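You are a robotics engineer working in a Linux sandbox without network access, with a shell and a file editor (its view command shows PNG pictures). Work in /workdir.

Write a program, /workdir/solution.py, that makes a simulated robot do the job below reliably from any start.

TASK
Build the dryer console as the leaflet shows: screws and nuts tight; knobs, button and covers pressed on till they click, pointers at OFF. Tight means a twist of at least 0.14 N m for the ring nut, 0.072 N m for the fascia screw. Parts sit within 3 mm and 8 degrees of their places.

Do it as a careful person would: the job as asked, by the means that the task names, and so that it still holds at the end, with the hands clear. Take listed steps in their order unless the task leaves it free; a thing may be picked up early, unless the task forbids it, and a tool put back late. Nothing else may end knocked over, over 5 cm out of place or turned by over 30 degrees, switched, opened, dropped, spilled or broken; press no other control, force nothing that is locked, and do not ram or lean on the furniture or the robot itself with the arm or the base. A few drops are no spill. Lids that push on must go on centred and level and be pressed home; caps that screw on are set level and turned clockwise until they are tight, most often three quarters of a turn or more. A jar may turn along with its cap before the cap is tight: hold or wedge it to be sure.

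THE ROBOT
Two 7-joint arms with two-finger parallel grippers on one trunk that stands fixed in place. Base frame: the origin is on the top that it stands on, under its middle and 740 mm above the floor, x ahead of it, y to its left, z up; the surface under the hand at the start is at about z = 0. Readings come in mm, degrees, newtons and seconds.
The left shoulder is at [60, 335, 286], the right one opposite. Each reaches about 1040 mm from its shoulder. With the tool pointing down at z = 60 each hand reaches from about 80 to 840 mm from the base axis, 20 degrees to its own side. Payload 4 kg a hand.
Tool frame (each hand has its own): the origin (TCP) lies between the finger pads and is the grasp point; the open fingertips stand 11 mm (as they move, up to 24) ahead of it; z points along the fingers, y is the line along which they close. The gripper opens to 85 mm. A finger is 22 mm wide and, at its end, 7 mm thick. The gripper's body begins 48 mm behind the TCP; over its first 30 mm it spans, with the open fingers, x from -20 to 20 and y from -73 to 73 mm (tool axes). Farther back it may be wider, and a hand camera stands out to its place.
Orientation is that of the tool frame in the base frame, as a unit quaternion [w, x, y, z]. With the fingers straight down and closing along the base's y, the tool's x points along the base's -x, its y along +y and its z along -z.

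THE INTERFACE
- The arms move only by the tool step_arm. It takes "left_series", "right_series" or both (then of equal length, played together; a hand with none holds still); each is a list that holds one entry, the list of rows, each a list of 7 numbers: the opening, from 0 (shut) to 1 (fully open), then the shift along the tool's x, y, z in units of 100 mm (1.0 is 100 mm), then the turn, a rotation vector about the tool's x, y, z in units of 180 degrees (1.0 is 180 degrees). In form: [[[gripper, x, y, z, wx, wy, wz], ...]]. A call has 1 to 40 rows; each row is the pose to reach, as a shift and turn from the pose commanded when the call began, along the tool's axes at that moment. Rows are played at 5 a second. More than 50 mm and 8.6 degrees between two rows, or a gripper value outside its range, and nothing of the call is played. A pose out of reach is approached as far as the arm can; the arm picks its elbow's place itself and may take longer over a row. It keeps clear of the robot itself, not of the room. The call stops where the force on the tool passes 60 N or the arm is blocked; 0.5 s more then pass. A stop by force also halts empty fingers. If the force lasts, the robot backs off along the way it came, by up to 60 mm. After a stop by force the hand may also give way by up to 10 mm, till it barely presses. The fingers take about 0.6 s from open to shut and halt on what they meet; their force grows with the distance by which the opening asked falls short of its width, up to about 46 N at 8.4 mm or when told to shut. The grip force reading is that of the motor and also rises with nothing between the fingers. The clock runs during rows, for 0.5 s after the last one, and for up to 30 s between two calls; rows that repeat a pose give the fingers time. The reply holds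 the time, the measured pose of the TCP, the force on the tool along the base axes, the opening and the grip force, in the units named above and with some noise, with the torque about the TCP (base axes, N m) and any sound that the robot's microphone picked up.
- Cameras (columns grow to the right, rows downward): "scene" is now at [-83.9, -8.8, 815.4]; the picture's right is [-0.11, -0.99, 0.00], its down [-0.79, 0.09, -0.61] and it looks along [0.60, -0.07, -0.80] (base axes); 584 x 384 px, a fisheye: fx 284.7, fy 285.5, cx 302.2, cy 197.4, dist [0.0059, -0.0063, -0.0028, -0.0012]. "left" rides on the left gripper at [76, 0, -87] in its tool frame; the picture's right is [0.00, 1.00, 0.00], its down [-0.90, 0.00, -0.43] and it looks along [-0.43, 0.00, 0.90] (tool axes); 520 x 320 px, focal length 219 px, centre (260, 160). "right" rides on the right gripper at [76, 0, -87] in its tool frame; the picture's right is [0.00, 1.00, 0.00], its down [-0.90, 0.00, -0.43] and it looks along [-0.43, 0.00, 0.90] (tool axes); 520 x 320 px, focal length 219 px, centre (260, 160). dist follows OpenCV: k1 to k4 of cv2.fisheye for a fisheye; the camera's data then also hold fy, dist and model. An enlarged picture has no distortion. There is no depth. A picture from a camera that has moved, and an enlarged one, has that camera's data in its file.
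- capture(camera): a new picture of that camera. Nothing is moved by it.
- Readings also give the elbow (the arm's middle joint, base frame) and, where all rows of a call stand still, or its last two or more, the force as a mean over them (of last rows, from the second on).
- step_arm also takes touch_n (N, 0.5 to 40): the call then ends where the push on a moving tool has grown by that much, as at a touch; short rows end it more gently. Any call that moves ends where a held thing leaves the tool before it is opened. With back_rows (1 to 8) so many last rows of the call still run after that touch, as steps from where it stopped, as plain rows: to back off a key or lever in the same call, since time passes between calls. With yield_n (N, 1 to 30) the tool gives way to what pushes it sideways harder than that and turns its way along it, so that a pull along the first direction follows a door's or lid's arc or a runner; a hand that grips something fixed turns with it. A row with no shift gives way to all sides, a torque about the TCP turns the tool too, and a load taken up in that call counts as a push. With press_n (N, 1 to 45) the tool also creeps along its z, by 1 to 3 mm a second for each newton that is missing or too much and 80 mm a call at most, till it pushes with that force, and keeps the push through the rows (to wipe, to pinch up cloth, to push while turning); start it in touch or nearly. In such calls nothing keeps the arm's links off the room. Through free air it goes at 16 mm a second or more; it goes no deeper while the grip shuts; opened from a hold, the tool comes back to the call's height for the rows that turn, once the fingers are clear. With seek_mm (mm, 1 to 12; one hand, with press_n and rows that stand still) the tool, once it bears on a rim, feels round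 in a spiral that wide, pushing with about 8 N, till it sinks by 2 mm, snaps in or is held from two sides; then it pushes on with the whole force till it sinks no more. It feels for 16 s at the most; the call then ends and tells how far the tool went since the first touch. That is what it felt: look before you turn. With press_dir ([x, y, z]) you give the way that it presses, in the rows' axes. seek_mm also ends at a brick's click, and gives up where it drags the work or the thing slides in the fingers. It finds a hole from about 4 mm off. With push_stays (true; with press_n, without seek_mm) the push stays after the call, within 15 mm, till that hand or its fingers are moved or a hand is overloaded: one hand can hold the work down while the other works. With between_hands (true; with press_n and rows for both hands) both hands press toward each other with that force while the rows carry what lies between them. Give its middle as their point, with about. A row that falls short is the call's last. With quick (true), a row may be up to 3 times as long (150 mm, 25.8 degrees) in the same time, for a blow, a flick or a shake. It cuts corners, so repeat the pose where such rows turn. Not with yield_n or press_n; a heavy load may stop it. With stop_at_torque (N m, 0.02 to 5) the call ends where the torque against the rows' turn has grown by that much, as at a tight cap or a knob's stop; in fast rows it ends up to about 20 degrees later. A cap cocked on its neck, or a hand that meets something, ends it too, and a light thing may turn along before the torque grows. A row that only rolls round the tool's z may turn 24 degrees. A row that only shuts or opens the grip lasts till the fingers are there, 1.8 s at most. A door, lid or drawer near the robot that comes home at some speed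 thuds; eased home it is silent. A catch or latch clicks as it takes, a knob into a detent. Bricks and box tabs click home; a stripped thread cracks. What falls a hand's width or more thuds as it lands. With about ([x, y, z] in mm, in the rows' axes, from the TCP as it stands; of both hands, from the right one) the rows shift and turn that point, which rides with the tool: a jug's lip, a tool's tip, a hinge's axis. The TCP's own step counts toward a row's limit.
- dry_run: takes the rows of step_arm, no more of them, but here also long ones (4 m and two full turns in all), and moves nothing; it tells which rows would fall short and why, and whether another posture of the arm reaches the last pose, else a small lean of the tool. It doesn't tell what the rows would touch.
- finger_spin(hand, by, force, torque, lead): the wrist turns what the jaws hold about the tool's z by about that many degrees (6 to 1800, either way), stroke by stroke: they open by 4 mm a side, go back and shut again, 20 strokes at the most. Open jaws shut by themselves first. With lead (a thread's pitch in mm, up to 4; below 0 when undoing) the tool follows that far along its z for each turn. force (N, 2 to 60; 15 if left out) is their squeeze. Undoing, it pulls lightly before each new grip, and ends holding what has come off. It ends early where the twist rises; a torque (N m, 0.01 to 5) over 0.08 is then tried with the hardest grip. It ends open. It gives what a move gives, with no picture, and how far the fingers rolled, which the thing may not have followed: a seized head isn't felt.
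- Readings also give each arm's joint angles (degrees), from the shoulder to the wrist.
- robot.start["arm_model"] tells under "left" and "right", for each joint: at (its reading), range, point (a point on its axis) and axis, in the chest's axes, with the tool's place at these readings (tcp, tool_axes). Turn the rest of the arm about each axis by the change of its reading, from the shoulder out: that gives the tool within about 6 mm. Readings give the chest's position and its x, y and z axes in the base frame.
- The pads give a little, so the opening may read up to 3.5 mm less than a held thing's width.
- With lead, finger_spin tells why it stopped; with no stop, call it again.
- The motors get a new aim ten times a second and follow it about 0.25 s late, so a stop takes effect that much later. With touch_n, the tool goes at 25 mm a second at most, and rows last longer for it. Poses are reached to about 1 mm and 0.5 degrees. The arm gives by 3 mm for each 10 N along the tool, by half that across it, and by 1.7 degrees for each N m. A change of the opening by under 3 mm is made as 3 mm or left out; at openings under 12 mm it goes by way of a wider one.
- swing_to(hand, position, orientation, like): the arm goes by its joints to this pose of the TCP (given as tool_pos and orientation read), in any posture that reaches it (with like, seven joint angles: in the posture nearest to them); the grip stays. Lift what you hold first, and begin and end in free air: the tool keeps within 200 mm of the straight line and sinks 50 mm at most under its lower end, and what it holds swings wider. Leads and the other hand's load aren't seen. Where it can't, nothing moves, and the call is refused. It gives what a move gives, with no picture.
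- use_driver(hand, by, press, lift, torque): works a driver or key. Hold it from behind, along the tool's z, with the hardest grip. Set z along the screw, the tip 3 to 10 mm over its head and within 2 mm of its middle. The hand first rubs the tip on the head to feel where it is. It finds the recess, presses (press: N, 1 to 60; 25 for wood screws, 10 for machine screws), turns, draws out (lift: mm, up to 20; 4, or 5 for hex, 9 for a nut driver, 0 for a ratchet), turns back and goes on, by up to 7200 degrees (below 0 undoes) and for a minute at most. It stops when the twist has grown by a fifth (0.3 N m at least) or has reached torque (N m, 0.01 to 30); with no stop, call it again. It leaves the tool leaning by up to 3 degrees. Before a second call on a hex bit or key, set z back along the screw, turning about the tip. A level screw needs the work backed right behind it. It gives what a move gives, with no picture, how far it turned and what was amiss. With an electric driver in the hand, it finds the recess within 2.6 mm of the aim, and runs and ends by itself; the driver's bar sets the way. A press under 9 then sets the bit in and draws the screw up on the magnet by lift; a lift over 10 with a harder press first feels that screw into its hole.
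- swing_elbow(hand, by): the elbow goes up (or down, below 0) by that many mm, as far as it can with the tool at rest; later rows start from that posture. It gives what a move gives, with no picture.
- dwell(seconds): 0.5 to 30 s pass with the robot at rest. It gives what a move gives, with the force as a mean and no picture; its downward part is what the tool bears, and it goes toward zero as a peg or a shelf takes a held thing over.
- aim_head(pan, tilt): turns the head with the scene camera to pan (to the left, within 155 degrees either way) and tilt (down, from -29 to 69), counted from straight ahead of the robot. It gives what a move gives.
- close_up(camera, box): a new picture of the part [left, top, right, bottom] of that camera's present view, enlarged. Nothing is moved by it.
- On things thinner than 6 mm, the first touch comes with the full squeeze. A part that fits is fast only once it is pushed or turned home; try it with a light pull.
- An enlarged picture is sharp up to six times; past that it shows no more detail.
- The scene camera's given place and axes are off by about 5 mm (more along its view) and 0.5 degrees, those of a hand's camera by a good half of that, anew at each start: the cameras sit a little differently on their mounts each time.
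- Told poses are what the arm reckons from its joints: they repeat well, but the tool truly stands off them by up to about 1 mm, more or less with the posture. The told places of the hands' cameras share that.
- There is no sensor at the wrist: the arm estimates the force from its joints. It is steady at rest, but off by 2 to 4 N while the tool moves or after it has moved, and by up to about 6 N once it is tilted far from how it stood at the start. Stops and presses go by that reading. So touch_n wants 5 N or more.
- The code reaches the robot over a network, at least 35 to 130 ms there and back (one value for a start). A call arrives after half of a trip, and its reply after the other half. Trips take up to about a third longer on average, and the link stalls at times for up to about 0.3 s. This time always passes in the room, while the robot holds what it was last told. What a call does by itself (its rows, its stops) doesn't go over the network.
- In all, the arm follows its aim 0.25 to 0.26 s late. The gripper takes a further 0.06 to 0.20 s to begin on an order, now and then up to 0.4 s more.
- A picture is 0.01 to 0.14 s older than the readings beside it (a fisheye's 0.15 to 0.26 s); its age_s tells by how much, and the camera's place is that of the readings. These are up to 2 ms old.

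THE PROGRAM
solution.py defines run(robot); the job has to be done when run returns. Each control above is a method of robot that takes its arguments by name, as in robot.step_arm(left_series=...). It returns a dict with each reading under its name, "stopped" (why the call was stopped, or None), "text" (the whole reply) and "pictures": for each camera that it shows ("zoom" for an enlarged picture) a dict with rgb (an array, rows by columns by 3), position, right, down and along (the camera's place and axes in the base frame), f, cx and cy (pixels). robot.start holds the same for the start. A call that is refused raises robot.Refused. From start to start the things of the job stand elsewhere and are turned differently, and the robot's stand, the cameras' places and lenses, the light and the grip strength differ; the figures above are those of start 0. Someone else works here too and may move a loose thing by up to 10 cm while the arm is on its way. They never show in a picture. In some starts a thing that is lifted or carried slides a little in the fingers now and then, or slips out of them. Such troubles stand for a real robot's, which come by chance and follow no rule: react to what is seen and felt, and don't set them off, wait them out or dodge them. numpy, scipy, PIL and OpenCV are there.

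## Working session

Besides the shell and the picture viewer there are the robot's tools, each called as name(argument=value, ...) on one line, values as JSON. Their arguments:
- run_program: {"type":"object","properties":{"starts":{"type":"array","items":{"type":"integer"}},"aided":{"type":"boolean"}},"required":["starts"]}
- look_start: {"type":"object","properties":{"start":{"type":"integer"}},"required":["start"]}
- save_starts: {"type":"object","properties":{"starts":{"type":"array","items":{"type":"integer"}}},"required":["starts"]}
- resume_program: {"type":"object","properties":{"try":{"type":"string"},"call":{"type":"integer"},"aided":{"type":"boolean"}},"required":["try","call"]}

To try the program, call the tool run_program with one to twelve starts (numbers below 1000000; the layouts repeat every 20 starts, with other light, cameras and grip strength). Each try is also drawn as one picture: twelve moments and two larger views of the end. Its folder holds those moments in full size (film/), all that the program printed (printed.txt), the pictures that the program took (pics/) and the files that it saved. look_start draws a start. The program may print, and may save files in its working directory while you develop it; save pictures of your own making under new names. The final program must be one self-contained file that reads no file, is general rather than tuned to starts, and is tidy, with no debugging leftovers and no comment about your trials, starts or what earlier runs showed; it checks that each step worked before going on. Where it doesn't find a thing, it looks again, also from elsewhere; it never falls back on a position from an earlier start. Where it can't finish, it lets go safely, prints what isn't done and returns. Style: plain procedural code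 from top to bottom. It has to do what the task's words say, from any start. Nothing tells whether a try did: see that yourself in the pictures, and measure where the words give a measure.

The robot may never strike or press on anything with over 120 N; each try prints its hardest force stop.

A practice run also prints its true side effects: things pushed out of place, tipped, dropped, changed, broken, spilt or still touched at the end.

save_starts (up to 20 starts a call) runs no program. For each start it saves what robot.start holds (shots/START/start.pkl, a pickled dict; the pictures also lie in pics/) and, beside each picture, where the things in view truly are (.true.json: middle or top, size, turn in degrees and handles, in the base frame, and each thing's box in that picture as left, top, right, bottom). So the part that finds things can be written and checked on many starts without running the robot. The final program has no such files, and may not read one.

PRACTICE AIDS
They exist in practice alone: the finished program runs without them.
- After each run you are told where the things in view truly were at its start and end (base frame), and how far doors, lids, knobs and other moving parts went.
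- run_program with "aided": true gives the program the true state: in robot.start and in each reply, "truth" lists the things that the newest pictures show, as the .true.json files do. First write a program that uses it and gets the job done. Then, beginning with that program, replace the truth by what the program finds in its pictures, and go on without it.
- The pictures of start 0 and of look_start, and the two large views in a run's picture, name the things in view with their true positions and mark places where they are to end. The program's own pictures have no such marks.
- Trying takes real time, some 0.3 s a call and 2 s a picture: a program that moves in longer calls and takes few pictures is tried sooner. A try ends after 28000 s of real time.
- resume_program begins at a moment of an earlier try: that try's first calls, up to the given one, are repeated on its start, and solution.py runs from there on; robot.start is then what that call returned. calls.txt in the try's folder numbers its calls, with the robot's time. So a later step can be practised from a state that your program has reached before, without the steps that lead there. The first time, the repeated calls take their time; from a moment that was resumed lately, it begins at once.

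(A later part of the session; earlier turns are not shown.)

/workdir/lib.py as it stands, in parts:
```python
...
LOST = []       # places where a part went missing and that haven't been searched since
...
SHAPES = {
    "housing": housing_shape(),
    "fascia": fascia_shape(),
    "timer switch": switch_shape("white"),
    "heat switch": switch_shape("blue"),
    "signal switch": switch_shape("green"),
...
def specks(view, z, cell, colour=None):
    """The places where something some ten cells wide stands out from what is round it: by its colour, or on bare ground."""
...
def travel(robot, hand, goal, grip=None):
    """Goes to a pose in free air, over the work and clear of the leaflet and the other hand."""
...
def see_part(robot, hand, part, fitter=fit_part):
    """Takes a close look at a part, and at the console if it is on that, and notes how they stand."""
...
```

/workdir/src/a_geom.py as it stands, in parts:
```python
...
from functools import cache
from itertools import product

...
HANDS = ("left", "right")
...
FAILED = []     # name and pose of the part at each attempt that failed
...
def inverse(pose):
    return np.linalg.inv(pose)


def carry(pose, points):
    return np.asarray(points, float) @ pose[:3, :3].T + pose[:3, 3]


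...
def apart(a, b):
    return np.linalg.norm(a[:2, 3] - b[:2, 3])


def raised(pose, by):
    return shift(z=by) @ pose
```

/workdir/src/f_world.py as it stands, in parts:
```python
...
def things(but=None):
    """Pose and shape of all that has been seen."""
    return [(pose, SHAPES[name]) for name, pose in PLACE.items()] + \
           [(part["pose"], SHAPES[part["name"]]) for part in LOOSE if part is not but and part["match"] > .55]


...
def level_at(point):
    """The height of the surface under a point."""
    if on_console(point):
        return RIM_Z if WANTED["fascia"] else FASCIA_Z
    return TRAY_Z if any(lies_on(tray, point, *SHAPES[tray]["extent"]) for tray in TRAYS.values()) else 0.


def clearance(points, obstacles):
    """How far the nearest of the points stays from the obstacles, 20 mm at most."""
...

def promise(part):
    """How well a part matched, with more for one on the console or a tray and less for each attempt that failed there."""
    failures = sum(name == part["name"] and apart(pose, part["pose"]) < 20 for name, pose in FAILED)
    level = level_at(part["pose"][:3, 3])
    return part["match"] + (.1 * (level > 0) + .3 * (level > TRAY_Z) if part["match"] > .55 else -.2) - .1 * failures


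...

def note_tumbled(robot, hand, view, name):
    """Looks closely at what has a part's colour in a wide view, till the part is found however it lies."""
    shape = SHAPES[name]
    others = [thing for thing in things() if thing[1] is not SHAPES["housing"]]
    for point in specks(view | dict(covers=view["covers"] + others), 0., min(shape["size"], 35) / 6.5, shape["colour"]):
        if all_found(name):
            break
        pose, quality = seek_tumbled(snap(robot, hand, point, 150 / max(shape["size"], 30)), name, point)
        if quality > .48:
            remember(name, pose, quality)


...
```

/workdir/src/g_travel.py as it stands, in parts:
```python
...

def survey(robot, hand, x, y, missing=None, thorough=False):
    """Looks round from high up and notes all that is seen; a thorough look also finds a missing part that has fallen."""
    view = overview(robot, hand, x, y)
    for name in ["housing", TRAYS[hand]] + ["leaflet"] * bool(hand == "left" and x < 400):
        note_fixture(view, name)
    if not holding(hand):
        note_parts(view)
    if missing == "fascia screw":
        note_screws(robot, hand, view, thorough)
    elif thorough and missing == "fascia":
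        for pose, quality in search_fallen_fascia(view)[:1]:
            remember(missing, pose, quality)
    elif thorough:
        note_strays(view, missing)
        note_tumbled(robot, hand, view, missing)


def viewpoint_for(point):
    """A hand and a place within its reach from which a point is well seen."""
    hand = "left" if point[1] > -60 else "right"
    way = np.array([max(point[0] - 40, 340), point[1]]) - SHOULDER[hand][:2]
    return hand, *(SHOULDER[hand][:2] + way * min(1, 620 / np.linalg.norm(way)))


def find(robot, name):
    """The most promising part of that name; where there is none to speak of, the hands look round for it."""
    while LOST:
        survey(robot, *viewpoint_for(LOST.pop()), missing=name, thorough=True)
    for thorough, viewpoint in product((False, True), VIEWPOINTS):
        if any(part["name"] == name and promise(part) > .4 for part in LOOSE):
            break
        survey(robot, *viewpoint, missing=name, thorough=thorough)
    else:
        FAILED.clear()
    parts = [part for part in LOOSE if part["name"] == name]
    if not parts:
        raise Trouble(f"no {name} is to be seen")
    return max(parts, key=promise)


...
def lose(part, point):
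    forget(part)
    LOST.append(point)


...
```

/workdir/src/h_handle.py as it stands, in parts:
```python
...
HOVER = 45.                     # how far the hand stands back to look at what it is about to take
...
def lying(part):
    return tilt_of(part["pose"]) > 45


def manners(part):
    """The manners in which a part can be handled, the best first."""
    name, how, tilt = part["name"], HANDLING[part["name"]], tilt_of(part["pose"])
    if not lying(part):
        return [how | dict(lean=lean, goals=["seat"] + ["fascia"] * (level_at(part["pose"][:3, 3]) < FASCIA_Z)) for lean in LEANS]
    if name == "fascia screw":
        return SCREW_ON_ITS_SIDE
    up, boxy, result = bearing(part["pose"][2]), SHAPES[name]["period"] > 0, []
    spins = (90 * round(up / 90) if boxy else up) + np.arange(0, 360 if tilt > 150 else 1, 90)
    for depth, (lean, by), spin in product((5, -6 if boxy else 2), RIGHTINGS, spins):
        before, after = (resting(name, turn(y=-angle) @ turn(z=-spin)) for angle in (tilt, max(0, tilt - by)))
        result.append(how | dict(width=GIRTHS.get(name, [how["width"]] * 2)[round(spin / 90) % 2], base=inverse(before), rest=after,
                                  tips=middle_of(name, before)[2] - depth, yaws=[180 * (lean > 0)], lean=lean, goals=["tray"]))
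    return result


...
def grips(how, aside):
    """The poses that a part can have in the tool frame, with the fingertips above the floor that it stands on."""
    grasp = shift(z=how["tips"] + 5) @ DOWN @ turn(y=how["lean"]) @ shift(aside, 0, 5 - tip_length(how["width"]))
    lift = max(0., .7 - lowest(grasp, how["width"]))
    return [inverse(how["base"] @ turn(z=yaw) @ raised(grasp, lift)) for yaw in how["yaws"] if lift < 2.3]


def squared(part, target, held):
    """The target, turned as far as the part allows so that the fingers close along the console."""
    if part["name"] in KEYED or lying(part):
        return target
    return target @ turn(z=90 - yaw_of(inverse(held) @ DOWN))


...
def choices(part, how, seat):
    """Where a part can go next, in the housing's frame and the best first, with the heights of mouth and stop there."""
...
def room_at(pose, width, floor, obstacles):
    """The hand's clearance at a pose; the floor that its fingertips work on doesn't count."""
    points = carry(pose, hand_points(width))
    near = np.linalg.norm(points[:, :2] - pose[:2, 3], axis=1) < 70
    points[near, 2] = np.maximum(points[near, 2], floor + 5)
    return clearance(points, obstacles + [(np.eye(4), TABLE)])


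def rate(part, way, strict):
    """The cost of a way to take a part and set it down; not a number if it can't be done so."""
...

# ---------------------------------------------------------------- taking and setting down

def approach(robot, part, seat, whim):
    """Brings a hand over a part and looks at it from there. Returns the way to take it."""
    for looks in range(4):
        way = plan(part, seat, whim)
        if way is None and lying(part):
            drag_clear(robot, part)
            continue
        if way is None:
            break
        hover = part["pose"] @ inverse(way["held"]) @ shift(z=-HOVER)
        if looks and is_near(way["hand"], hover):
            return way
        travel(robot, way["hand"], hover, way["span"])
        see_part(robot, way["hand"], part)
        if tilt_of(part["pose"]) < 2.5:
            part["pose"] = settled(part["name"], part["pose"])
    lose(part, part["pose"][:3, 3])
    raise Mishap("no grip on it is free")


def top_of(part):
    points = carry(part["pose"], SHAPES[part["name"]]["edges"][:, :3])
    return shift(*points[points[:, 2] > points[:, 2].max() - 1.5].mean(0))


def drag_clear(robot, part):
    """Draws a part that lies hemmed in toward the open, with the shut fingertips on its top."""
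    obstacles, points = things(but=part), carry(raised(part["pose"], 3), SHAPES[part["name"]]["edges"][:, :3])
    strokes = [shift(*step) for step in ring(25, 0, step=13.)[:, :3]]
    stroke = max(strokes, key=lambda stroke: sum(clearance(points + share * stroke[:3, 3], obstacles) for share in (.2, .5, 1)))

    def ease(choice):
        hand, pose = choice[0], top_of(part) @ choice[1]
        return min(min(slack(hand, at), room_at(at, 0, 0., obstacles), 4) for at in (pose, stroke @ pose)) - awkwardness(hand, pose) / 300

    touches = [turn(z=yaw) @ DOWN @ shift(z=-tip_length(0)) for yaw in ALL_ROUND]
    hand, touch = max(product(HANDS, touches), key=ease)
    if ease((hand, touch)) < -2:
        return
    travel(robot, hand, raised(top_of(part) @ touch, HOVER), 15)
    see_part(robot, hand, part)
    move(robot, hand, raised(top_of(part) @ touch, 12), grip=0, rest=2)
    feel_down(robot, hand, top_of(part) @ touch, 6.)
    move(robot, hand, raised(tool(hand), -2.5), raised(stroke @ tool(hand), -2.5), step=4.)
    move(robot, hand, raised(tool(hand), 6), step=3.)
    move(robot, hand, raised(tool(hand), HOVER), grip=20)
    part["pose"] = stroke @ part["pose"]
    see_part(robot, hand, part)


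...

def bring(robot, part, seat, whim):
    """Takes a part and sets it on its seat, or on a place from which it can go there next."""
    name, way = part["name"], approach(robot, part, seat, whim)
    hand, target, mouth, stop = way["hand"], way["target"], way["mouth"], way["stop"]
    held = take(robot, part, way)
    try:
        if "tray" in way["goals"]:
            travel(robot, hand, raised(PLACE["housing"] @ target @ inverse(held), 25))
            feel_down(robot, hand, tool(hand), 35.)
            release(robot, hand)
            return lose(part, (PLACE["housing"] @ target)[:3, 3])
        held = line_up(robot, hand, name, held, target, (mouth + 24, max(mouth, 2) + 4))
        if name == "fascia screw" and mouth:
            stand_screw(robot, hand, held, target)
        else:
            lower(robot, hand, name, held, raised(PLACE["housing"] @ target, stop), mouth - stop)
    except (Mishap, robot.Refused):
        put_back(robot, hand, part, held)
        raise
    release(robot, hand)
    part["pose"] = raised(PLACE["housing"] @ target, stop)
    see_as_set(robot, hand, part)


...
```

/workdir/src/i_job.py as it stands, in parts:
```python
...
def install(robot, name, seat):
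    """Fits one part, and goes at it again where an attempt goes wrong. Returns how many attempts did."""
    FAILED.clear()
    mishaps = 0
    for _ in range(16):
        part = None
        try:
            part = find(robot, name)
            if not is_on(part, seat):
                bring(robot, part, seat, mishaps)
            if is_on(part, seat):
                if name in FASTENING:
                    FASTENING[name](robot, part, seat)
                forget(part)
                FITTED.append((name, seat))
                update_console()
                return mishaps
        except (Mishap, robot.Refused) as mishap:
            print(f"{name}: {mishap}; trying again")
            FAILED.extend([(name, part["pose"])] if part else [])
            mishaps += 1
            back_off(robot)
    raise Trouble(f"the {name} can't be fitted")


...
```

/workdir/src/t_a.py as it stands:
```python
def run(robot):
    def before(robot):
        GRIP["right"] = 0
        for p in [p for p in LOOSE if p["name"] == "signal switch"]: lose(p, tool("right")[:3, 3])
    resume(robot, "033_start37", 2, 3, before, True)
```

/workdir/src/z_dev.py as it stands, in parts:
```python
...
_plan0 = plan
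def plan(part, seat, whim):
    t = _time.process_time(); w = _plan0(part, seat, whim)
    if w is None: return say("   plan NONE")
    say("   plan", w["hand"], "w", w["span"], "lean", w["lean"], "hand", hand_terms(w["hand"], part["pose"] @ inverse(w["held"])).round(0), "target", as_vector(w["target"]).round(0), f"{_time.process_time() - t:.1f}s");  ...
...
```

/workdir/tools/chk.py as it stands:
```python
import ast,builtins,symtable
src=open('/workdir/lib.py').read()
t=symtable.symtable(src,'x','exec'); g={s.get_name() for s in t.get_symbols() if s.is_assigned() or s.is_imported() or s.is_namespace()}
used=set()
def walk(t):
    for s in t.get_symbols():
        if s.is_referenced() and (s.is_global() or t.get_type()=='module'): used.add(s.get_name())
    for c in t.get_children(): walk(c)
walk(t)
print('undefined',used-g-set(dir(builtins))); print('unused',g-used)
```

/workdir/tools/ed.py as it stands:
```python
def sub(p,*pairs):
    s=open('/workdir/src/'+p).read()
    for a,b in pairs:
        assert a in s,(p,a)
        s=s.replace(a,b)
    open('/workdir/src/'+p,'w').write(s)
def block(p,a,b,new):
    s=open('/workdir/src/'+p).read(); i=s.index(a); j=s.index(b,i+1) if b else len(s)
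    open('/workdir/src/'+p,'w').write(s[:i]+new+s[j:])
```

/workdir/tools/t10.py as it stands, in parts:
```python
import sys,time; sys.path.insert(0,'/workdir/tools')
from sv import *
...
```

View /workdir/view/a.png

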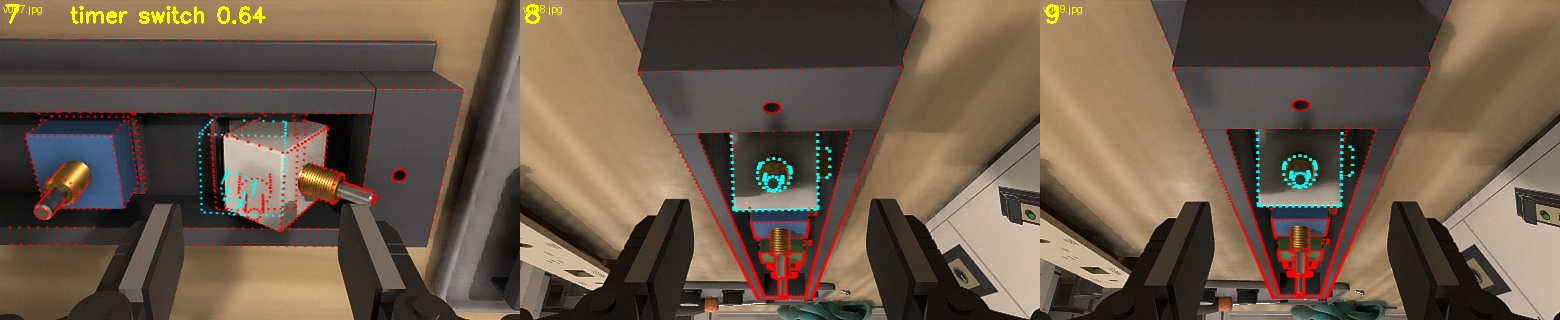

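```bash
cd /workdir; cat > /tmp/e.py <<'E'
import sys; sys.path.insert(0,'/workdir/tools')
from ed import *
block('h_handle.py','def plan(part, seat, whim):','# ---------------------------------------------------------------- taking','''def best_way(part, how, seat):
    """The best way to take a part toward its seat in one manner, if there is any; it varies from failure to failure."""
    floor, obstacles = min(level_at(part["pose"][:3, 3]), points_of(part)[:, 2].min() + 5), things(but=part)
    groups = [[how | dict(held=held, span=span, room=room_at(part["pose"] @ inverse(held), span, floor, obstacles))
               for held in grips(how, aside)] for span, aside in product((how["width"] + 12, how["width"] + 6), how["asides"])]
    if not any(grip["room"] > .5 for group in groups for grip in group):
        return None
    for strict, (targets, mouth, stop), group in product((True, False), choices(part, how, seat), groups):
        ways = [dict(grip, hand=hand, target=squared(part, target, grip["held"]), mouth=mouth, stop=stop)
                for hand, grip, target in product(HANDS, group, targets) if grip["room"] > (2.5 if strict else .5)]
        costs = np.array([rate(part, way, strict) for way in ways])
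        if not np.isnan(costs).all():
            whims = np.random.default_rng(failures(part)).normal(0, 60 * (failures(part) > 0), len(ways))
            return ways[np.nanargmin(costs + whims)]
    return None


def plan(part, seat):
    """The way to take a part in the best manner that is free, or in a later one where that has failed twice."""
    ways = list(islice(filter(None, (best_way(part, how, seat) for how in manners(part))), max(1, failures(part))))
    return ways[-1] if ways else None


''')
sub('h_handle.py',('def approach(robot, part, seat, whim):','def approach(robot, part, seat):'),
('''        way = plan(part, seat, whim)
        if way is None and lying(part):
            drag_clear(robot, part)
            continue
        if way is None:
            break
''','''        way = plan(part, seat)
        if way is None:
            drag_clear(robot, part, seat)
            continue
'''),
('''def top_of(part):
    points = carry(part["pose"], SHAPES[part["name"]]["edges"][:, :3])
''','''def top_of(part):
    points = points_of(part)
'''),
('''def manners(part):''','''def points_of(part):
    return carry(part["pose"], SHAPES[part["name"]]["edges"][:, :3])


def manners(part):'''),
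('def drag_clear(robot, part):','def drag_clear(robot, part, seat):'),
('''things(but=part), carry(raised(part["pose"], 3), SHAPES[part["name"]]["edges"][:, :3])''','''things(but=part), points_of(part) + [0, 0, 3]'''),
('''    if ease((hand, touch)) < -2:
        return
    travel(robot, hand, raised(top_of(part) @ touch, HOVER), 15)
    see_part(robot, hand, part)
''','''    if ease((hand, touch)) < -2 or part["name"] == "fascia" or (clearance(points, obstacles) > 15 and not lying(part)):
        return
    travel(robot, hand, raised(top_of(part) @ touch, HOVER), 15 + SHAPES[part["name"]]["size"])
    see_part(robot, hand, part)
    if plan(part, seat):
        return
'''),
('def bring(robot, part, seat, whim):','def bring(robot, part, seat):'),
('approach(robot, part, seat, whim)','approach(robot, part, seat)'))
sub('i_job.py',('bring(robot, part, seat, mishaps)','bring(robot, part, seat)'))
sub('a_geom.py',('import product','import islice, product'))
sub('f_world.py',('''def promise(part):''','''def failures(part):
    """How many attempts have failed with such a part at that place."""
    return sum(name == part["name"] and apart(pose, part["pose"]) < 20 for name, pose in FAILED)


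def promise(part):'''),
('''    failures = sum(name == part["name"] and apart(pose, part["pose"]) < 20 for name, pose in FAILED)
    level = level_at(part["pose"][:3, 3])
    return part["match"]''','''    level = level_at(part["pose"][:3, 3])
    return part["match"]'''),('- .1 * failures\n','- .1 * failures(part)\n'))
sub('z_dev.py',('def plan(part, seat, whim):','def plan(part, seat):'),('_plan0(part, seat, whim)','_plan0(part, seat)'))
E
python3 /tmp/e.py; sed -i -E 's/plan\(([a-z]+), ?([a-zA-Z_\[\]0-9]+), ?0\)/plan(\1,\2)/' tools/t9.py tools/t10.py; grep -n "plan(" tools/t9.py tools/t10.py; ./build.sh z_dev.py t_a.py; python3 tools/chk.py; grep -n "^14[0-9] \|^15[0-9] " runs/036_start37/calls.txt | head -3; head -5 runs/036_start37/calls.txt; sed -n 148,158p runs/036_start37/calls.txt
```

```text
tools/t9.py:15:        w=plan(part,seat,0)
tools/t10.py:16:            t=time.time(); w=plan(dict(name='fascia screw',pose=pose,match=1),STEPS[7][1],0)
tools/t10.py:34:            n+=1; t=time.time(); w=plan(dict(name=name,pose=pose,match=1),STEPS[k][1],0); T=max(T,time.time()-t)
undefined set()
unused {'ANYHOW', 'BY_ITS_SHANK', 'run'}
140:140 213.0 s step_arm
141:141 213.9 s step_arm
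142:142 218.3 s step_arm
1 2.5 s swing_to
2 5.0 s swing_to
3 7.6 s swing_to
4 10.1 s swing_to
5 10.2 s close_up
148 224.2 s step_arm
149 225.6 s step_arm
150 226.6 s step_arm
151 226.7 s close_up
152 231.1 s step_arm
153 233.1 s step_arm
154 233.1 s close_up
155 245.8 s step_arm
156 248.6 s swing_to
157 249.6 s step_arm
158 249.6 s close_up
```

```bash
cd /workdir; sed -i 's/plan(part,seat,0)/plan(part,seat)/; s/STEPS\[7\]\[1\],0)/STEPS[7][1])/; s/STEPS\[k\]\[1\],0)/STEPS[k][1])/' tools/t9.py tools/t10.py
```

```text
(no output)
```

resume_program(try="033_start37", call=98)

```text
start 37: the program ran to its end; ended at 1385 s after 482 calls; force stops 0; side effects: none; picture: runs/037_start37/film.png
truly, at the start (base frame, mm): console housing middle [471.0, -171.0, 17.0], turned 91.0 degrees; timer switch middle [592.0, -562.0, 32.0], turned 90.0 degrees; heat switch middle [520.0, -562.0, 32.0], turned 90.0 degrees; signal switch middle [664.0, -562.0, 32.0], turned 90.0 degrees; buzzer middle [667.0, -477.0, 17.0], turned 90.0 degrees; time display middle [592.0, -477.0, 21.0], turned 90.0 degrees; start switch middle [523.0, -477.0, 26.0], turned 90.0 degrees; console fascia middle [681.0, -169.0, 19.0], turned 86.0 degrees; ring nut middle [684.0, 189.0, 8.0], turned 84.0 degrees; control knob middle [678.0, 132.0, 17.0], turned 84.0 degrees; ring nut middle [618.0, 195.0, 8.0], turned 84.0 degrees; control knob middle [613.0, 139.0, 17.0], turned 84.0 degrees; ring nut middle [553.0, 202.0, 8.0], turned 84.0 degrees; control knob middle [547.0, 145.0, 17.0], turned 84.0 degrees; start button middle [483.0, 180.0, 11.0], turned 55.0 degrees; end cover middle [434.0, -559.0, 15.0], turned 90.0 degrees
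truly, at the end (base frame, mm): console housing middle [471.0, -171.0, 17.0], turned 91.0 degrees; timer switch middle [471.0, -326.0, 33.0], turned 91.0 degrees; heat switch middle [470.0, -253.0, 33.0], turned 91.0 degrees; signal switch middle [468.0, -180.0, 33.0], turned 91.0 degrees; time display middle [592.0, -477.0, 21.0], turned 90.0 degrees; start switch middle [523.0, -477.0, 26.0], turned 90.0 degrees; console fascia middle [681.0, -169.0, 19.0], turned 86.0 degrees; control knob middle [678.0, 132.0, 17.0], turned 84.0 degrees; control knob middle [613.0, 139.0, 17.0], turned 84.0 degrees; ring nut middle [553.0, 202.0, 8.0], turned 84.0 degrees; control knob middle [547.0, 145.0, 17.0], turned 84.0 degrees; start button middle [483.0, 180.0, 11.0], turned 55.0 degrees; end cover middle [433.0, -520.0, 15.0], turned 52.0 degrees; fascia screw middle [459.0, 223.0, 8.0], turned -15.0 degrees; end cover middle [436.0, -464.0, 15.0], turned 76.0 degrees; dryer console leaflet middle [257.0, -209.0, 133.0], turned 89.0 degrees
signal switch: it slipped from the fingers; trying again
signal switch: it slipped from the fingers; trying again
timer switch: it slipped from the fingers; trying again
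timer switch: it isn't where it was; trying again
timer switch: the left arm can't swing round there; trying again
```

```bash
cd /workdir; grep -n "== step\|MISHAP\|plan \|tumbled\|left the tool" runs/037_start37/log.txt | awk '!/tumbled/ || /q=0\.[4-9]/' | cut -c1-170 | head -70; grep -c tumbled runs/037_start37/log.txt
```

```text
1:== step 2 signal switch call 92 t=0
39:   tumbled v012 signal switch [ 551. -574.    0.] q=0.46 [ 545. -577.   25.] tilt 137 col 0.83
44:   tumbled v017 signal switch [ 515. -566.    0.] q=0.40 [ 546. -576.   31.] tilt 137 col 0.83
62:   tumbled v026 signal switch [ 442. -186.    0.] q=0.42 [ 481. -186.   38.] tilt 146 col 0.83
67:230 t=439.4 rt=977 travel<overview step_arm r 13  [420.9, -581.1, 309.4] F [-1.9, 0.6, 0.6] w 5.5 2.6 j [-11, 14, 37, 93, -17, 69, 52] STOP stopped in row 13 (right ha
68:!! MISHAP it slipped from the fingers
91:   tumbled v028 signal switch [ 486. -682.    0.] q=0.75 [ 484. -687.   15.] tilt 90 col 1.00
93:   plan right w 58.0 lean -25 hand [ 490. -691.   30.  146.   13.   21.] target [-387. -133.    4.    0.   -5.   -1.] 1.8s
101:   plan right w 58.0 lean -25 hand [ 492. -688.   35.  147.   14.   21.] target [-387. -133.    4.    0.   -5.   -1.] 1.8s
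105:304 t=576.1 rt=1316 travel<travel step_arm r 8  [551.8, -616.4, 132.1] F [-0.7, 1.7, -0.3] w 0.0 33.7 j [-16, 57, 38, 56, -29, 88, 20] STOP stopped in row 5 (right ha
106:!! MISHAP it slipped from the fingers
108:   tumbled v030 signal switch [ 494. -634.    0.] q=0.70 [ 505. -630.   20.] tilt 0 col 0.92
110:   plan right w 45.9 lean 0 hand [ 505. -630.   41.  273.    0.   -0.] target [-9.  0.  5.  0.  0.  0.] 0.0s
114:   plan right w 45.9 lean 0 hand [ 505. -630.   38.   93.    0.    0.] target [-9.  0.  5.  0.  0.  0.] 0.0s
118:   plan right w 45.9 lean 0 hand [ 505. -630.   38.  273.    0.    0.] target [-9.  0.  5.  0.  0.  0.] 0.0s
122:   plan right w 45.9 lean 0 hand [ 505. -631.   38.  273.    0.    0.] target [-9.  0.  5.  0.  0.  0.] 0.0s
146:   tumbled v037 timer switch [ 474. -326.   22.] q=0.60 [ 474. -336.   29.] tilt 55 col 1.00
147:== step 0 timer switch call 334 t=627.1
148:   plan right w 58.0 lean -35 hand [ 474. -340.   57.   90.   35.    0.] target [-387.  -63.    3.    0.   -0.   59.] 0.4s
160:   plan right w 58.0 lean -35 hand [ 474. -344.   57.   91.   35.    1.] target [-388.  -64.    3.   -0.    0.   59.] 0.3s
164:343 t=653.0 rt=1487 stand_up<travel step_arm r 3  [473.4, -344.4, 149.0] F [-1.9, 0.5, 1.3] w 1.6 2.7 j [-25, 35, 0, 102, -35, 65, -43] STOP stopped in row 3 (right h
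165:!! MISHAP it slipped from the fingers
169:   tumbled v039 timer switch [ 478. -330.    0.] q=0.65 [ 473. -330.   33.] tilt 80 col 1.00
171:   plan NONE
180:   plan NONE
193:   tumbled v041 timer switch [ 475. -306.   32.] q=0.44 [ 474. -323.   32.] tilt 80 col 1.00
194:!! MISHAP it isn't where it was
242:   tumbled v063 timer switch [ 459. -282.    0.] q=0.43 [ 479. -324.   31.] tilt 101 col 0.75
278:   tumbled v093 timer switch [ 482. -356.    0.] q=0.73 [ 473. -323.   30.] tilt 80 col 1.00
280:   plan left w 58.0 lean -25 hand [ 460. -320.   42.    1.  -12.  -25.] target [381. -25.   4.   0.  -0. 179.] 0.5s
291:   plan left w 58.0 lean -25 hand [ 460. -319.   42.    1.  -11.  -25.] target [381. -25.   6.   0.  -0.  89.] 0.4s
304:!! MISHAP the left arm can't swing round there
306:   plan right w 52.0 lean -12 hand [ 470. -319.   46.  359.  -12.  -12.] target [-390. -132.    7.   -3.    5. -121.] 0.7s
318:   plan right w 58.0 lean -12 hand [ 471. -322.   48.  359.   -7.  -12.] target [-390. -132.    5.   -3.    5. -121.] 0.7s
339:   plan right w 45.9 lean 0 hand [ 610. -555.   42.   60.    0.    0.] target [-155.    0.    5.    0.    0.    0.] 0.0s
342:   plan right w 45.9 lean 0 hand [ 611. -554.   42.   60.    0.    0.] target [-155.    0.    5.    0.    0.    0.] 0.0s
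365:== step 1 heat switch call 571 t=1381.8
370:== step 2 signal switch call 573 t=1383.5
84
```

View /workdir/runs/037_start37/film.png

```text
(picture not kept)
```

```bash
cd /workdir; sed -n '2,3p' runs/037_start37/log.txt | cut -c1-200; sed -n '2,2p' runs/036_start37/log.txt | cut -c1-200; grep "^9[6-9] " runs/033_start37/log.txt | cut -c1-330; sed -n '101,105p;160,194p' runs/037_start37/log.txt | grep -v "SURVEY\|  fit" | cut -c1-170;  sed -n '291,338p' runs/037_start37/log.txt | grep -v "SURVEY\|  fit" | cut -c1-190; awk '/rt=/{print $1,$2,$3}' runs/037_start37/log.txt | tail -1
```

```text
93 t=131.0 rt=3 travel<overview step_arm r 7  [430.4, -180.4, 310.3] F [-2.1, -0.5, 0.5] w 33.9 41.6 j [28, 7, 3, 100, 4, 65, -26] 
   tumbled v001 signal switch [ 470. -180.    0.] q=0.00 [ 497. -163.   34.] tilt 98 col 0.00
93 t=130.3 rt=4 travel<overview step_arm r 7  [538.0, -390.2, 310.6] F [-1.8, 0.9, 1.0] w 84.6 0.0 j [-6, 17, 3, 87, -2, 67, 10] 
96 t=124.2 rt=239 feel_down<take step_arm r 1 {'touch_n': 7} [666.8, -562.1, 42.0] F [-0.6, 0.2, 1.1] w 45.6 0.2 j [-20, 61, 3, 55, -3, 64, 23] 
97 t=125.8 rt=243 take<bring step_arm r 1  [666.9, -562.1, 42.4] F [-0.8, 0.3, 1.1] w 33.9 42.0 j [-20, 61, 3, 55, -3, 64, 23] 
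98 t=127.8 rt=246 travel<line_up step_arm r 13  [578.1, -389.8, 114.3] F [-1.0, 1.6, -0.5] w 0.0 33.6 j [-5, 39, 3, 87, -2, 53, 9] STOP stopped in row 7 (right hand): the held thing left the tool; the commanded pose is now the measured one
99 t=128.5 rt=247 back_off<back_off step_arm r 1  [578.0, -390.0, 115.2] F [-1.1, 1.1, 0.2] w 0.0 34.0 j [-5, 39, 3, 87, -2, 54, 9] 
   plan right w 58.0 lean -25 hand [ 492. -688.   35.  147.   14.   21.] target [-387. -133.    4.    0.   -5.   -1.] 1.8s
301 t=571.7 rt=1306 take<bring step_arm r 1  [498.6, -692.6, 51.5] F [-0.5, 1.1, 0.0] w 58.5 0.1 j [-29, 73, 38, 37, -29, 101, 17] 
302 t=573.0 rt=1309 feel_down<take step_arm r 1 {'touch_n': 7} [492.7, -688.8, 34.4] F [-0.3, -0.5, -0.3] w 58.5 0.0 j [-28, 73, 37, 40, -29, 98, 18] 
303 t=574.4 rt=1312 take<bring step_arm r 1  [492.5, -688.6, 34.3] F [0.5, -0.6, 0.1] w 40.2 41.8 j [-28, 73, 37, 40, -29, 98, 19] 
304 t=576.1 rt=1316 travel<travel step_arm r 8  [551.8, -616.4, 132.1] F [-0.7, 1.7, -0.3] w 0.0 33.7 j [-16, 57, 38, 56, -29, 88, 20] STOP stopped in row 5 (right hand):
   plan right w 58.0 lean -35 hand [ 474. -344.   57.   91.   35.    1.] target [-388.  -64.    3.   -0.    0.   59.] 0.3s
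340 t=648.6 rt=1477 take<bring step_arm r 1  [474.8, -355.5, 73.3] F [-2.4, 0.2, 1.3] w 57.7 0.1 j [-27, 44, -1, 103, -37, 56, -36] 
341 t=650.0 rt=1479 feel_down<take step_arm r 1 {'touch_n': 7} [474.1, -344.4, 56.7] F [-1.6, 0.9, 0.4] w 57.7 0.0 j [-27, 46, -2, 104, -38, 54, -35] 
342 t=651.6 rt=1483 take<bring step_arm r 1  [473.8, -344.8, 58.4] F [-0.9, 0.5, 3.7] w 33.9 41.7 j [-26, 46, -2, 104, -38, 54, -35] 
343 t=653.0 rt=1487 stand_up<travel step_arm r 3  [473.4, -344.4, 149.0] F [-1.9, 0.5, 1.3] w 1.6 2.7 j [-25, 35, 0, 102, -35, 65, -43] STOP stopped in row 3 (right hand)
!! MISHAP it slipped from the fingers
344 t=653.8 rt=1488 stand_up<travel step_arm r 1  [473.6, -344.1, 149.7] F [-1.9, 0.3, 1.5] w 0.0 33.0 j [-25, 35, 0, 101, -35, 65, -43] 
345 t=656.7 rt=1495 swing<stand_up swing_to r   [473.4, -344.1, 150.8] F [-1.5, 1.0, -1.1] w 0.0 34.0 j [-2, 25, 0, 106, 0, 49, 1] 
346 t=659.3 rt=1499 travel<overview step_arm r 6  [432.9, -344.1, 309.6] F [-0.8, 1.1, -1.3] w 84.6 0.1 j [-4, 2, -1, 104, -1, 63, 3] 
   tumbled v039 timer switch [ 478. -330.    0.] q=0.65 [ 473. -330.   33.] tilt 80 col 1.00
   plan NONE
353 t=685.2 rt=1563 travel<drag_clear step_arm r 7  [468.7, -328.9, 125.8] F [-0.8, 1.8, -0.8] w 41.3 0.1 j [-1, 27, -1, 109, 1, 44, -1] 
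   plan NONE
355 t=687.1 rt=1568 drag_clear<approach step_arm r 3  [469.0, -328.9, 92.9] F [-2.4, 0.8, 1.1] w 0.0 22.3 j [0, 30, -1, 111, 1, 38, -1] 
356 t=688.4 rt=1571 feel_down<drag_clear step_arm r 1 {'touch_n': 7} [470.3, -328.9, 75.7] F [-1.2, 1.5, 1.8] w 0.0 22.0 j [-1, 33, -1, 112, 1, 36, 0] 
357 t=690.5 rt=1577 drag_clear<approach step_arm r 8  [469.3, -303.6, 71.9] F [-2.2, 0.3, 1.2] w 0.0 22.5 j [3, 33, -1, 112, 0, 35, -4] 
358 t=691.6 rt=1579 drag_clear<approach step_arm r 3  [470.3, -303.8, 78.3] F [-1.6, -0.3, 0.6] w 0.0 22.4 j [3, 32, -1, 111, 0, 36, -4] 
359 t=692.7 rt=1581 drag_clear<approach step_arm r 2  [470.0, -303.8, 124.0] F [-0.7, 0.0, -0.4] w 19.9 0.0 j [2, 27, -1, 109, 0, 44, -4] 
   tumbled v041 timer switch [ 475. -306.   32.] q=0.44 [ 474. -323.   32.] tilt 80 col 1.00
!! MISHAP it isn't where it was
   plan left w 58.0 lean -25 hand [ 460. -319.   42.    1.  -11.  -25.] target [381. -25.   6.   0.  -0.  89.] 0.4s
514 t=1265.9 rt=3014 take<bring step_arm l 1  [454.5, -316.0, 57.4] F [-0.6, 0.9, -0.6] w 58.1 0.0 j [53, 66, -33, 57, 62, 54, 81] 
515 t=1267.1 rt=3016 feel_down<take step_arm l 1 {'touch_n': 7} [460.5, -319.3, 42.1] F [-0.7, 1.2, 0.2] w 58.1 0.0 j [53, 68, -32, 55, 62, 53, 82] 
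516 t=1268.3 rt=3019 take<bring step_arm l 1  [459.9, -319.8, 42.8] F [-1.5, -1.5, -0.2] w 34.3 41.4 j [53, 68, -32, 56, 62, 53, 82] 
517 t=1273.4 rt=3032 travel<travel step_arm l 23  [482.3, 134.9, 144.5] F [-0.9, 0.6, -0.4] w 34.3 42.0 j [9, 31, -22, 101, 16, 47, 2] 
518 t=1275.0 rt=3036 travel<travel step_arm l 5  [489.1, 220.0, 149.8] F [-0.4, 0.1, -0.3] w 34.3 41.5 j [3, 29, -16, 100, 10, 52, -8] 
519 t=1277.8 rt=3043 swing<travel swing_to l   [488.8, 220.3, 149.6] F [0.3, 0.1, -0.4] w 33.9 42.3 j [8, 18, -12, 128, 48, 11, -16] 
520 swing_to REFUSED it found no way there; nothing moved
521 t=1278.6 rt=3046 put_back<bring step_arm l 1  [489.2, 220.7, 150.4] F [-1.7, 0.5, -2.7] w 33.9 41.9 j [7, 18, -12, 128, 48, 11, -15] 
522 t=1283.2 rt=3058 travel<put_back step_arm l 20  [458.0, -319.0, 148.9] F [-0.6, 1.8, -1.9] w 33.9 41.6 j [51, 61, -40, 51, 60, 64, 89] 
523 t=1288.5 rt=3072 feel_down<put_back step_arm l 4 {'touch_n': 7} [459.6, -319.7, 42.7] F [0.6, -0.6, 0.1] w 33.9 42.1 j [52, 68, -36, 56, 66, 54, 81] STOP stopped in row 4 (left hand): th
524 t=1289.9 rt=3075 release<put_back step_arm l 3  [457.8, -319.0, 42.7] F [-0.4, 1.4, -2.5] w 41.7 0.1 j [52, 68, -36, 55, 65, 55, 81] 
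525 t=1290.8 rt=3077 release<put_back step_arm l 2  [457.6, -318.9, 87.0] F [0.0, 1.1, -2.2] w 41.7 0.0 j [52, 65, -38, 54, 63, 58, 84] 
!! MISHAP the left arm can't swing round there
526 t=1291.5 rt=3078 back_off<back_off step_arm l 1  [457.2, -318.9, 115.2] F [-0.2, 1.3, -1.8] w 41.7 0.1 j [52, 63, -38, 53, 61, 61, 86] 
   plan right w 52.0 lean -12 hand [ 470. -319.   46.  359.  -12.  -12.] target [-390. -132.    7.   -3.    5. -121.] 0.7s
527 t=1297.0 rt=3088 travel<travel step_arm l 21  [467.4, 234.1, 212.6] F [-0.6, -0.7, 0.2] w 41.7 0.1 j [-11, 19, -30, 106, 11, 52, 18] 
528 t=1298.9 rt=3092 travel<travel step_arm l 7  [470.7, 399.4, 240.4] F [-0.1, 0.0, -0.3] w 41.7 0.0 j [-22, 20, -16, 96, 6, 65, 4] 
529 t=1304.6 rt=3101 travel<approach step_arm r 20  [463.2, -407.2, 144.9] F [-1.1, 1.8, -0.5] w 51.9 0.0 j [-17, 21, -15, 117, 24, 35, 120] 
530 t=1306.6 rt=3105 travel<approach step_arm r 7  [460.7, -308.4, 89.5] F [0.6, 1.6, 1.4] w 51.9 0.1 j [2, 29, -15, 122, 46, 30, 124] 
   plan right w 58.0 lean -12 hand [ 471. -322.   48.  359.   -7.  -12.] target [-390. -132.    5.   -3.    5. -121.] 0.7s
532 t=1309.1 rt=3111 take<bring step_arm r 1  [467.7, -320.9, 64.6] F [-2.1, 1.6, 1.1] w 58.1 0.0 j [-2, 32, -14, 124, 49, 22, 125] 
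533 t=1310.3 rt=3113 feel_down<take step_arm r 1 {'touch_n': 7} [470.2, -321.5, 48.1] F [-0.8, 0.5, 1.0] w 58.1 0.0 j [0, 34, -11, 124, 52, 19, 122] 
534 t=1311.5 rt=3116 take<bring step_arm r 1  [470.2, -321.5, 48.3] F [-1.3, 0.6, 0.7] w 33.9 41.9 j [0, 34, -11, 124, 52, 19, 122] 
535 t=1316.0 rt=3128 travel<travel step_arm r 20  [559.6, -487.5, 137.4] F [-1.7, 1.7, -0.2] w 33.9 41.8 j [-15, 35, 3, 90, -1, 50, 62] 
536 t=1318.5 rt=3134 travel<travel step_arm r 10  [603.2, -570.1, 150.0] F [-2.1, 0.0, 0.2] w 33.9 41.9 j [-14, 46, 20, 67, -16, 69, 11] 
537 t=1321.3 rt=3140 swing<travel swing_to r   [603.3, -570.2, 150.4] F [-0.4, 1.7, 0.1] w 33.9 41.9 j [-5, 35, 15, 96, 19, 29, -4] 
538 t=1324.2 rt=3148 swing<travel swing_to r   [603.7, -570.3, 150.1] F [-2.5, 1.1, 1.0] w 33.9 41.6 j [-20, 31, 8, 114, 53, -9, -18] 
539 t=1327.6 rt=3157 swing<travel swing_to r   [603.9, -570.2, 149.4] F [-4.4, 0.5, 2.7] w 33.9 42.0 j [-43, 41, 5, 108, 89, -49, -34] 
540 t=1330.4 rt=3165 swing<travel swing_to r   [604.4, -570.7, 149.9] F [-3.4, 0.8, 3.6] w 33.9 41.3 j [-50, 63, -2, 63, 124, -88, -50] 
541 t=1331.7 rt=3168 travel<bring step_arm r 3  [602.8, -569.5, 54.4] F [-1.5, 0.4, 3.0] w 33.9 41.4 j [-50, 72, 0, 62, 123, -84, -43] 
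542 t=1333.7 rt=3174 feel_down<bring step_arm r 1 {'touch_n': 7} [603.1, -569.3, 31.3] F [-2.8, 0.6, 3.5] w 33.9 41.7 j [-50, 75, 0, 60, 123, -84, -42] STOP stopped in row 1 (right hand): th
543 t=1335.0 rt=3177 release<bring step_arm r 3  [603.2, -569.3, 31.4] F [-2.2, 0.9, 3.8] w 42.9 0.1 j [-50, 75, 0, 60, 123, -84, -42] 
544 t=1336.0 rt=3179 release<bring step_arm r 2  [603.1, -569.0, 76.2] F [-2.7, -0.2, 1.9] w 42.9 0.1 j [-50, 70, 0, 62, 123, -85, -44] 
545 t=1336.9 rt=3180 stand_up<travel step_arm r 2  [602.5, -569.0, 150.4] F [-3.3, 0.0, 2.5] w 42.9 0.0 j [-49, 63, 1, 64, 122, -89, -49] 
546 t=1339.6 rt=3185 swing<stand_up swing_to r   [602.4, -569.4, 150.4] F [-3.0, 0.5, 3.1] w 42.9 0.0 j [-46, 42, 1, 106, 93, -50, -37] 
547 t=1342.3 rt=3189 swing<stand_up swing_to r   [602.9, -569.4, 151.1] F [-2.4, 0.7, 2.2] w 42.9 0.0 j [-30, 31, -1, 114, 63, -11, -25] 
548 t=1345.0 rt=3193 swing<stand_up swing_to r   [602.5, -569.1, 151.1] F [-2.0, 0.4, -0.3] w 42.9 0.1 j [-17, 34, 0, 98, 31, 28, -12] 
549 t=1347.7 rt=3197 swing<stand_up swing_to r   [602.7, -569.4, 150.9] F [-0.4, 0.8, -0.5] w 42.9 0.2 j [-24, 46, -1, 66, 0, 68, 0] 
550 t=1350.1 rt=3201 travel<overview step_arm r 7  [570.8, -558.2, 249.7] F [-0.9, 0.2, 0.4] w 85.0 0.0 j [-32, 31, -9, 77, 0, 63, 25] 
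574 t=1384.6 rt=3281
```

```bash
cd /workdir; cat > /tmp/e.py <<'E'
import sys; sys.path.insert(0,'/workdir/tools')
from ed import *
sub('h_handle.py',('top_of(part) @ touch, 6.)','top_of(part) @ touch, 12.)'))
sub('g_travel.py',('missing=None, thorough=False):','missing=None, thorough=False, hints=()):'),
('note_tumbled(robot, hand, view, missing)','note_tumbled(robot, hand, view, missing, hints)'),
('''        survey(robot, *viewpoint_for(LOST.pop()), missing=name, thorough=True)
''','''        point = LOST.pop()
        survey(robot, *viewpoint_for(point), missing=name, thorough=True, hints=[point])
'''),
('    LOST.append(point)','    LOST.append(np.r_[point[:2], level_at(point)])'))
sub('f_world.py',('def note_tumbled(robot, hand, view, name):','def note_tumbled(robot, hand, view, name, hints):'),
("in a wide view, till the part is found however it lies","in a wide view, and at the hinted points, till it is found however it lies"),
('''    for point in specks(view | dict(covers=view["covers"] + others), 0., min(shape["size"], 35) / 6.5, shape["colour"]):
''','''    points = specks(view | dict(covers=view["covers"] + others), 0., min(shape["size"], 35) / 6.5, shape["colour"])
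    for point in [*points, *hints]:
'''))
E
python3 /tmp/e.py; ./build.sh z_dev.py; python3 tools/chk.py; cp -r src old/src038
```

```text
undefined set()
unused {'ANYHOW', 'run', 'BY_ITS_SHANK'}
```

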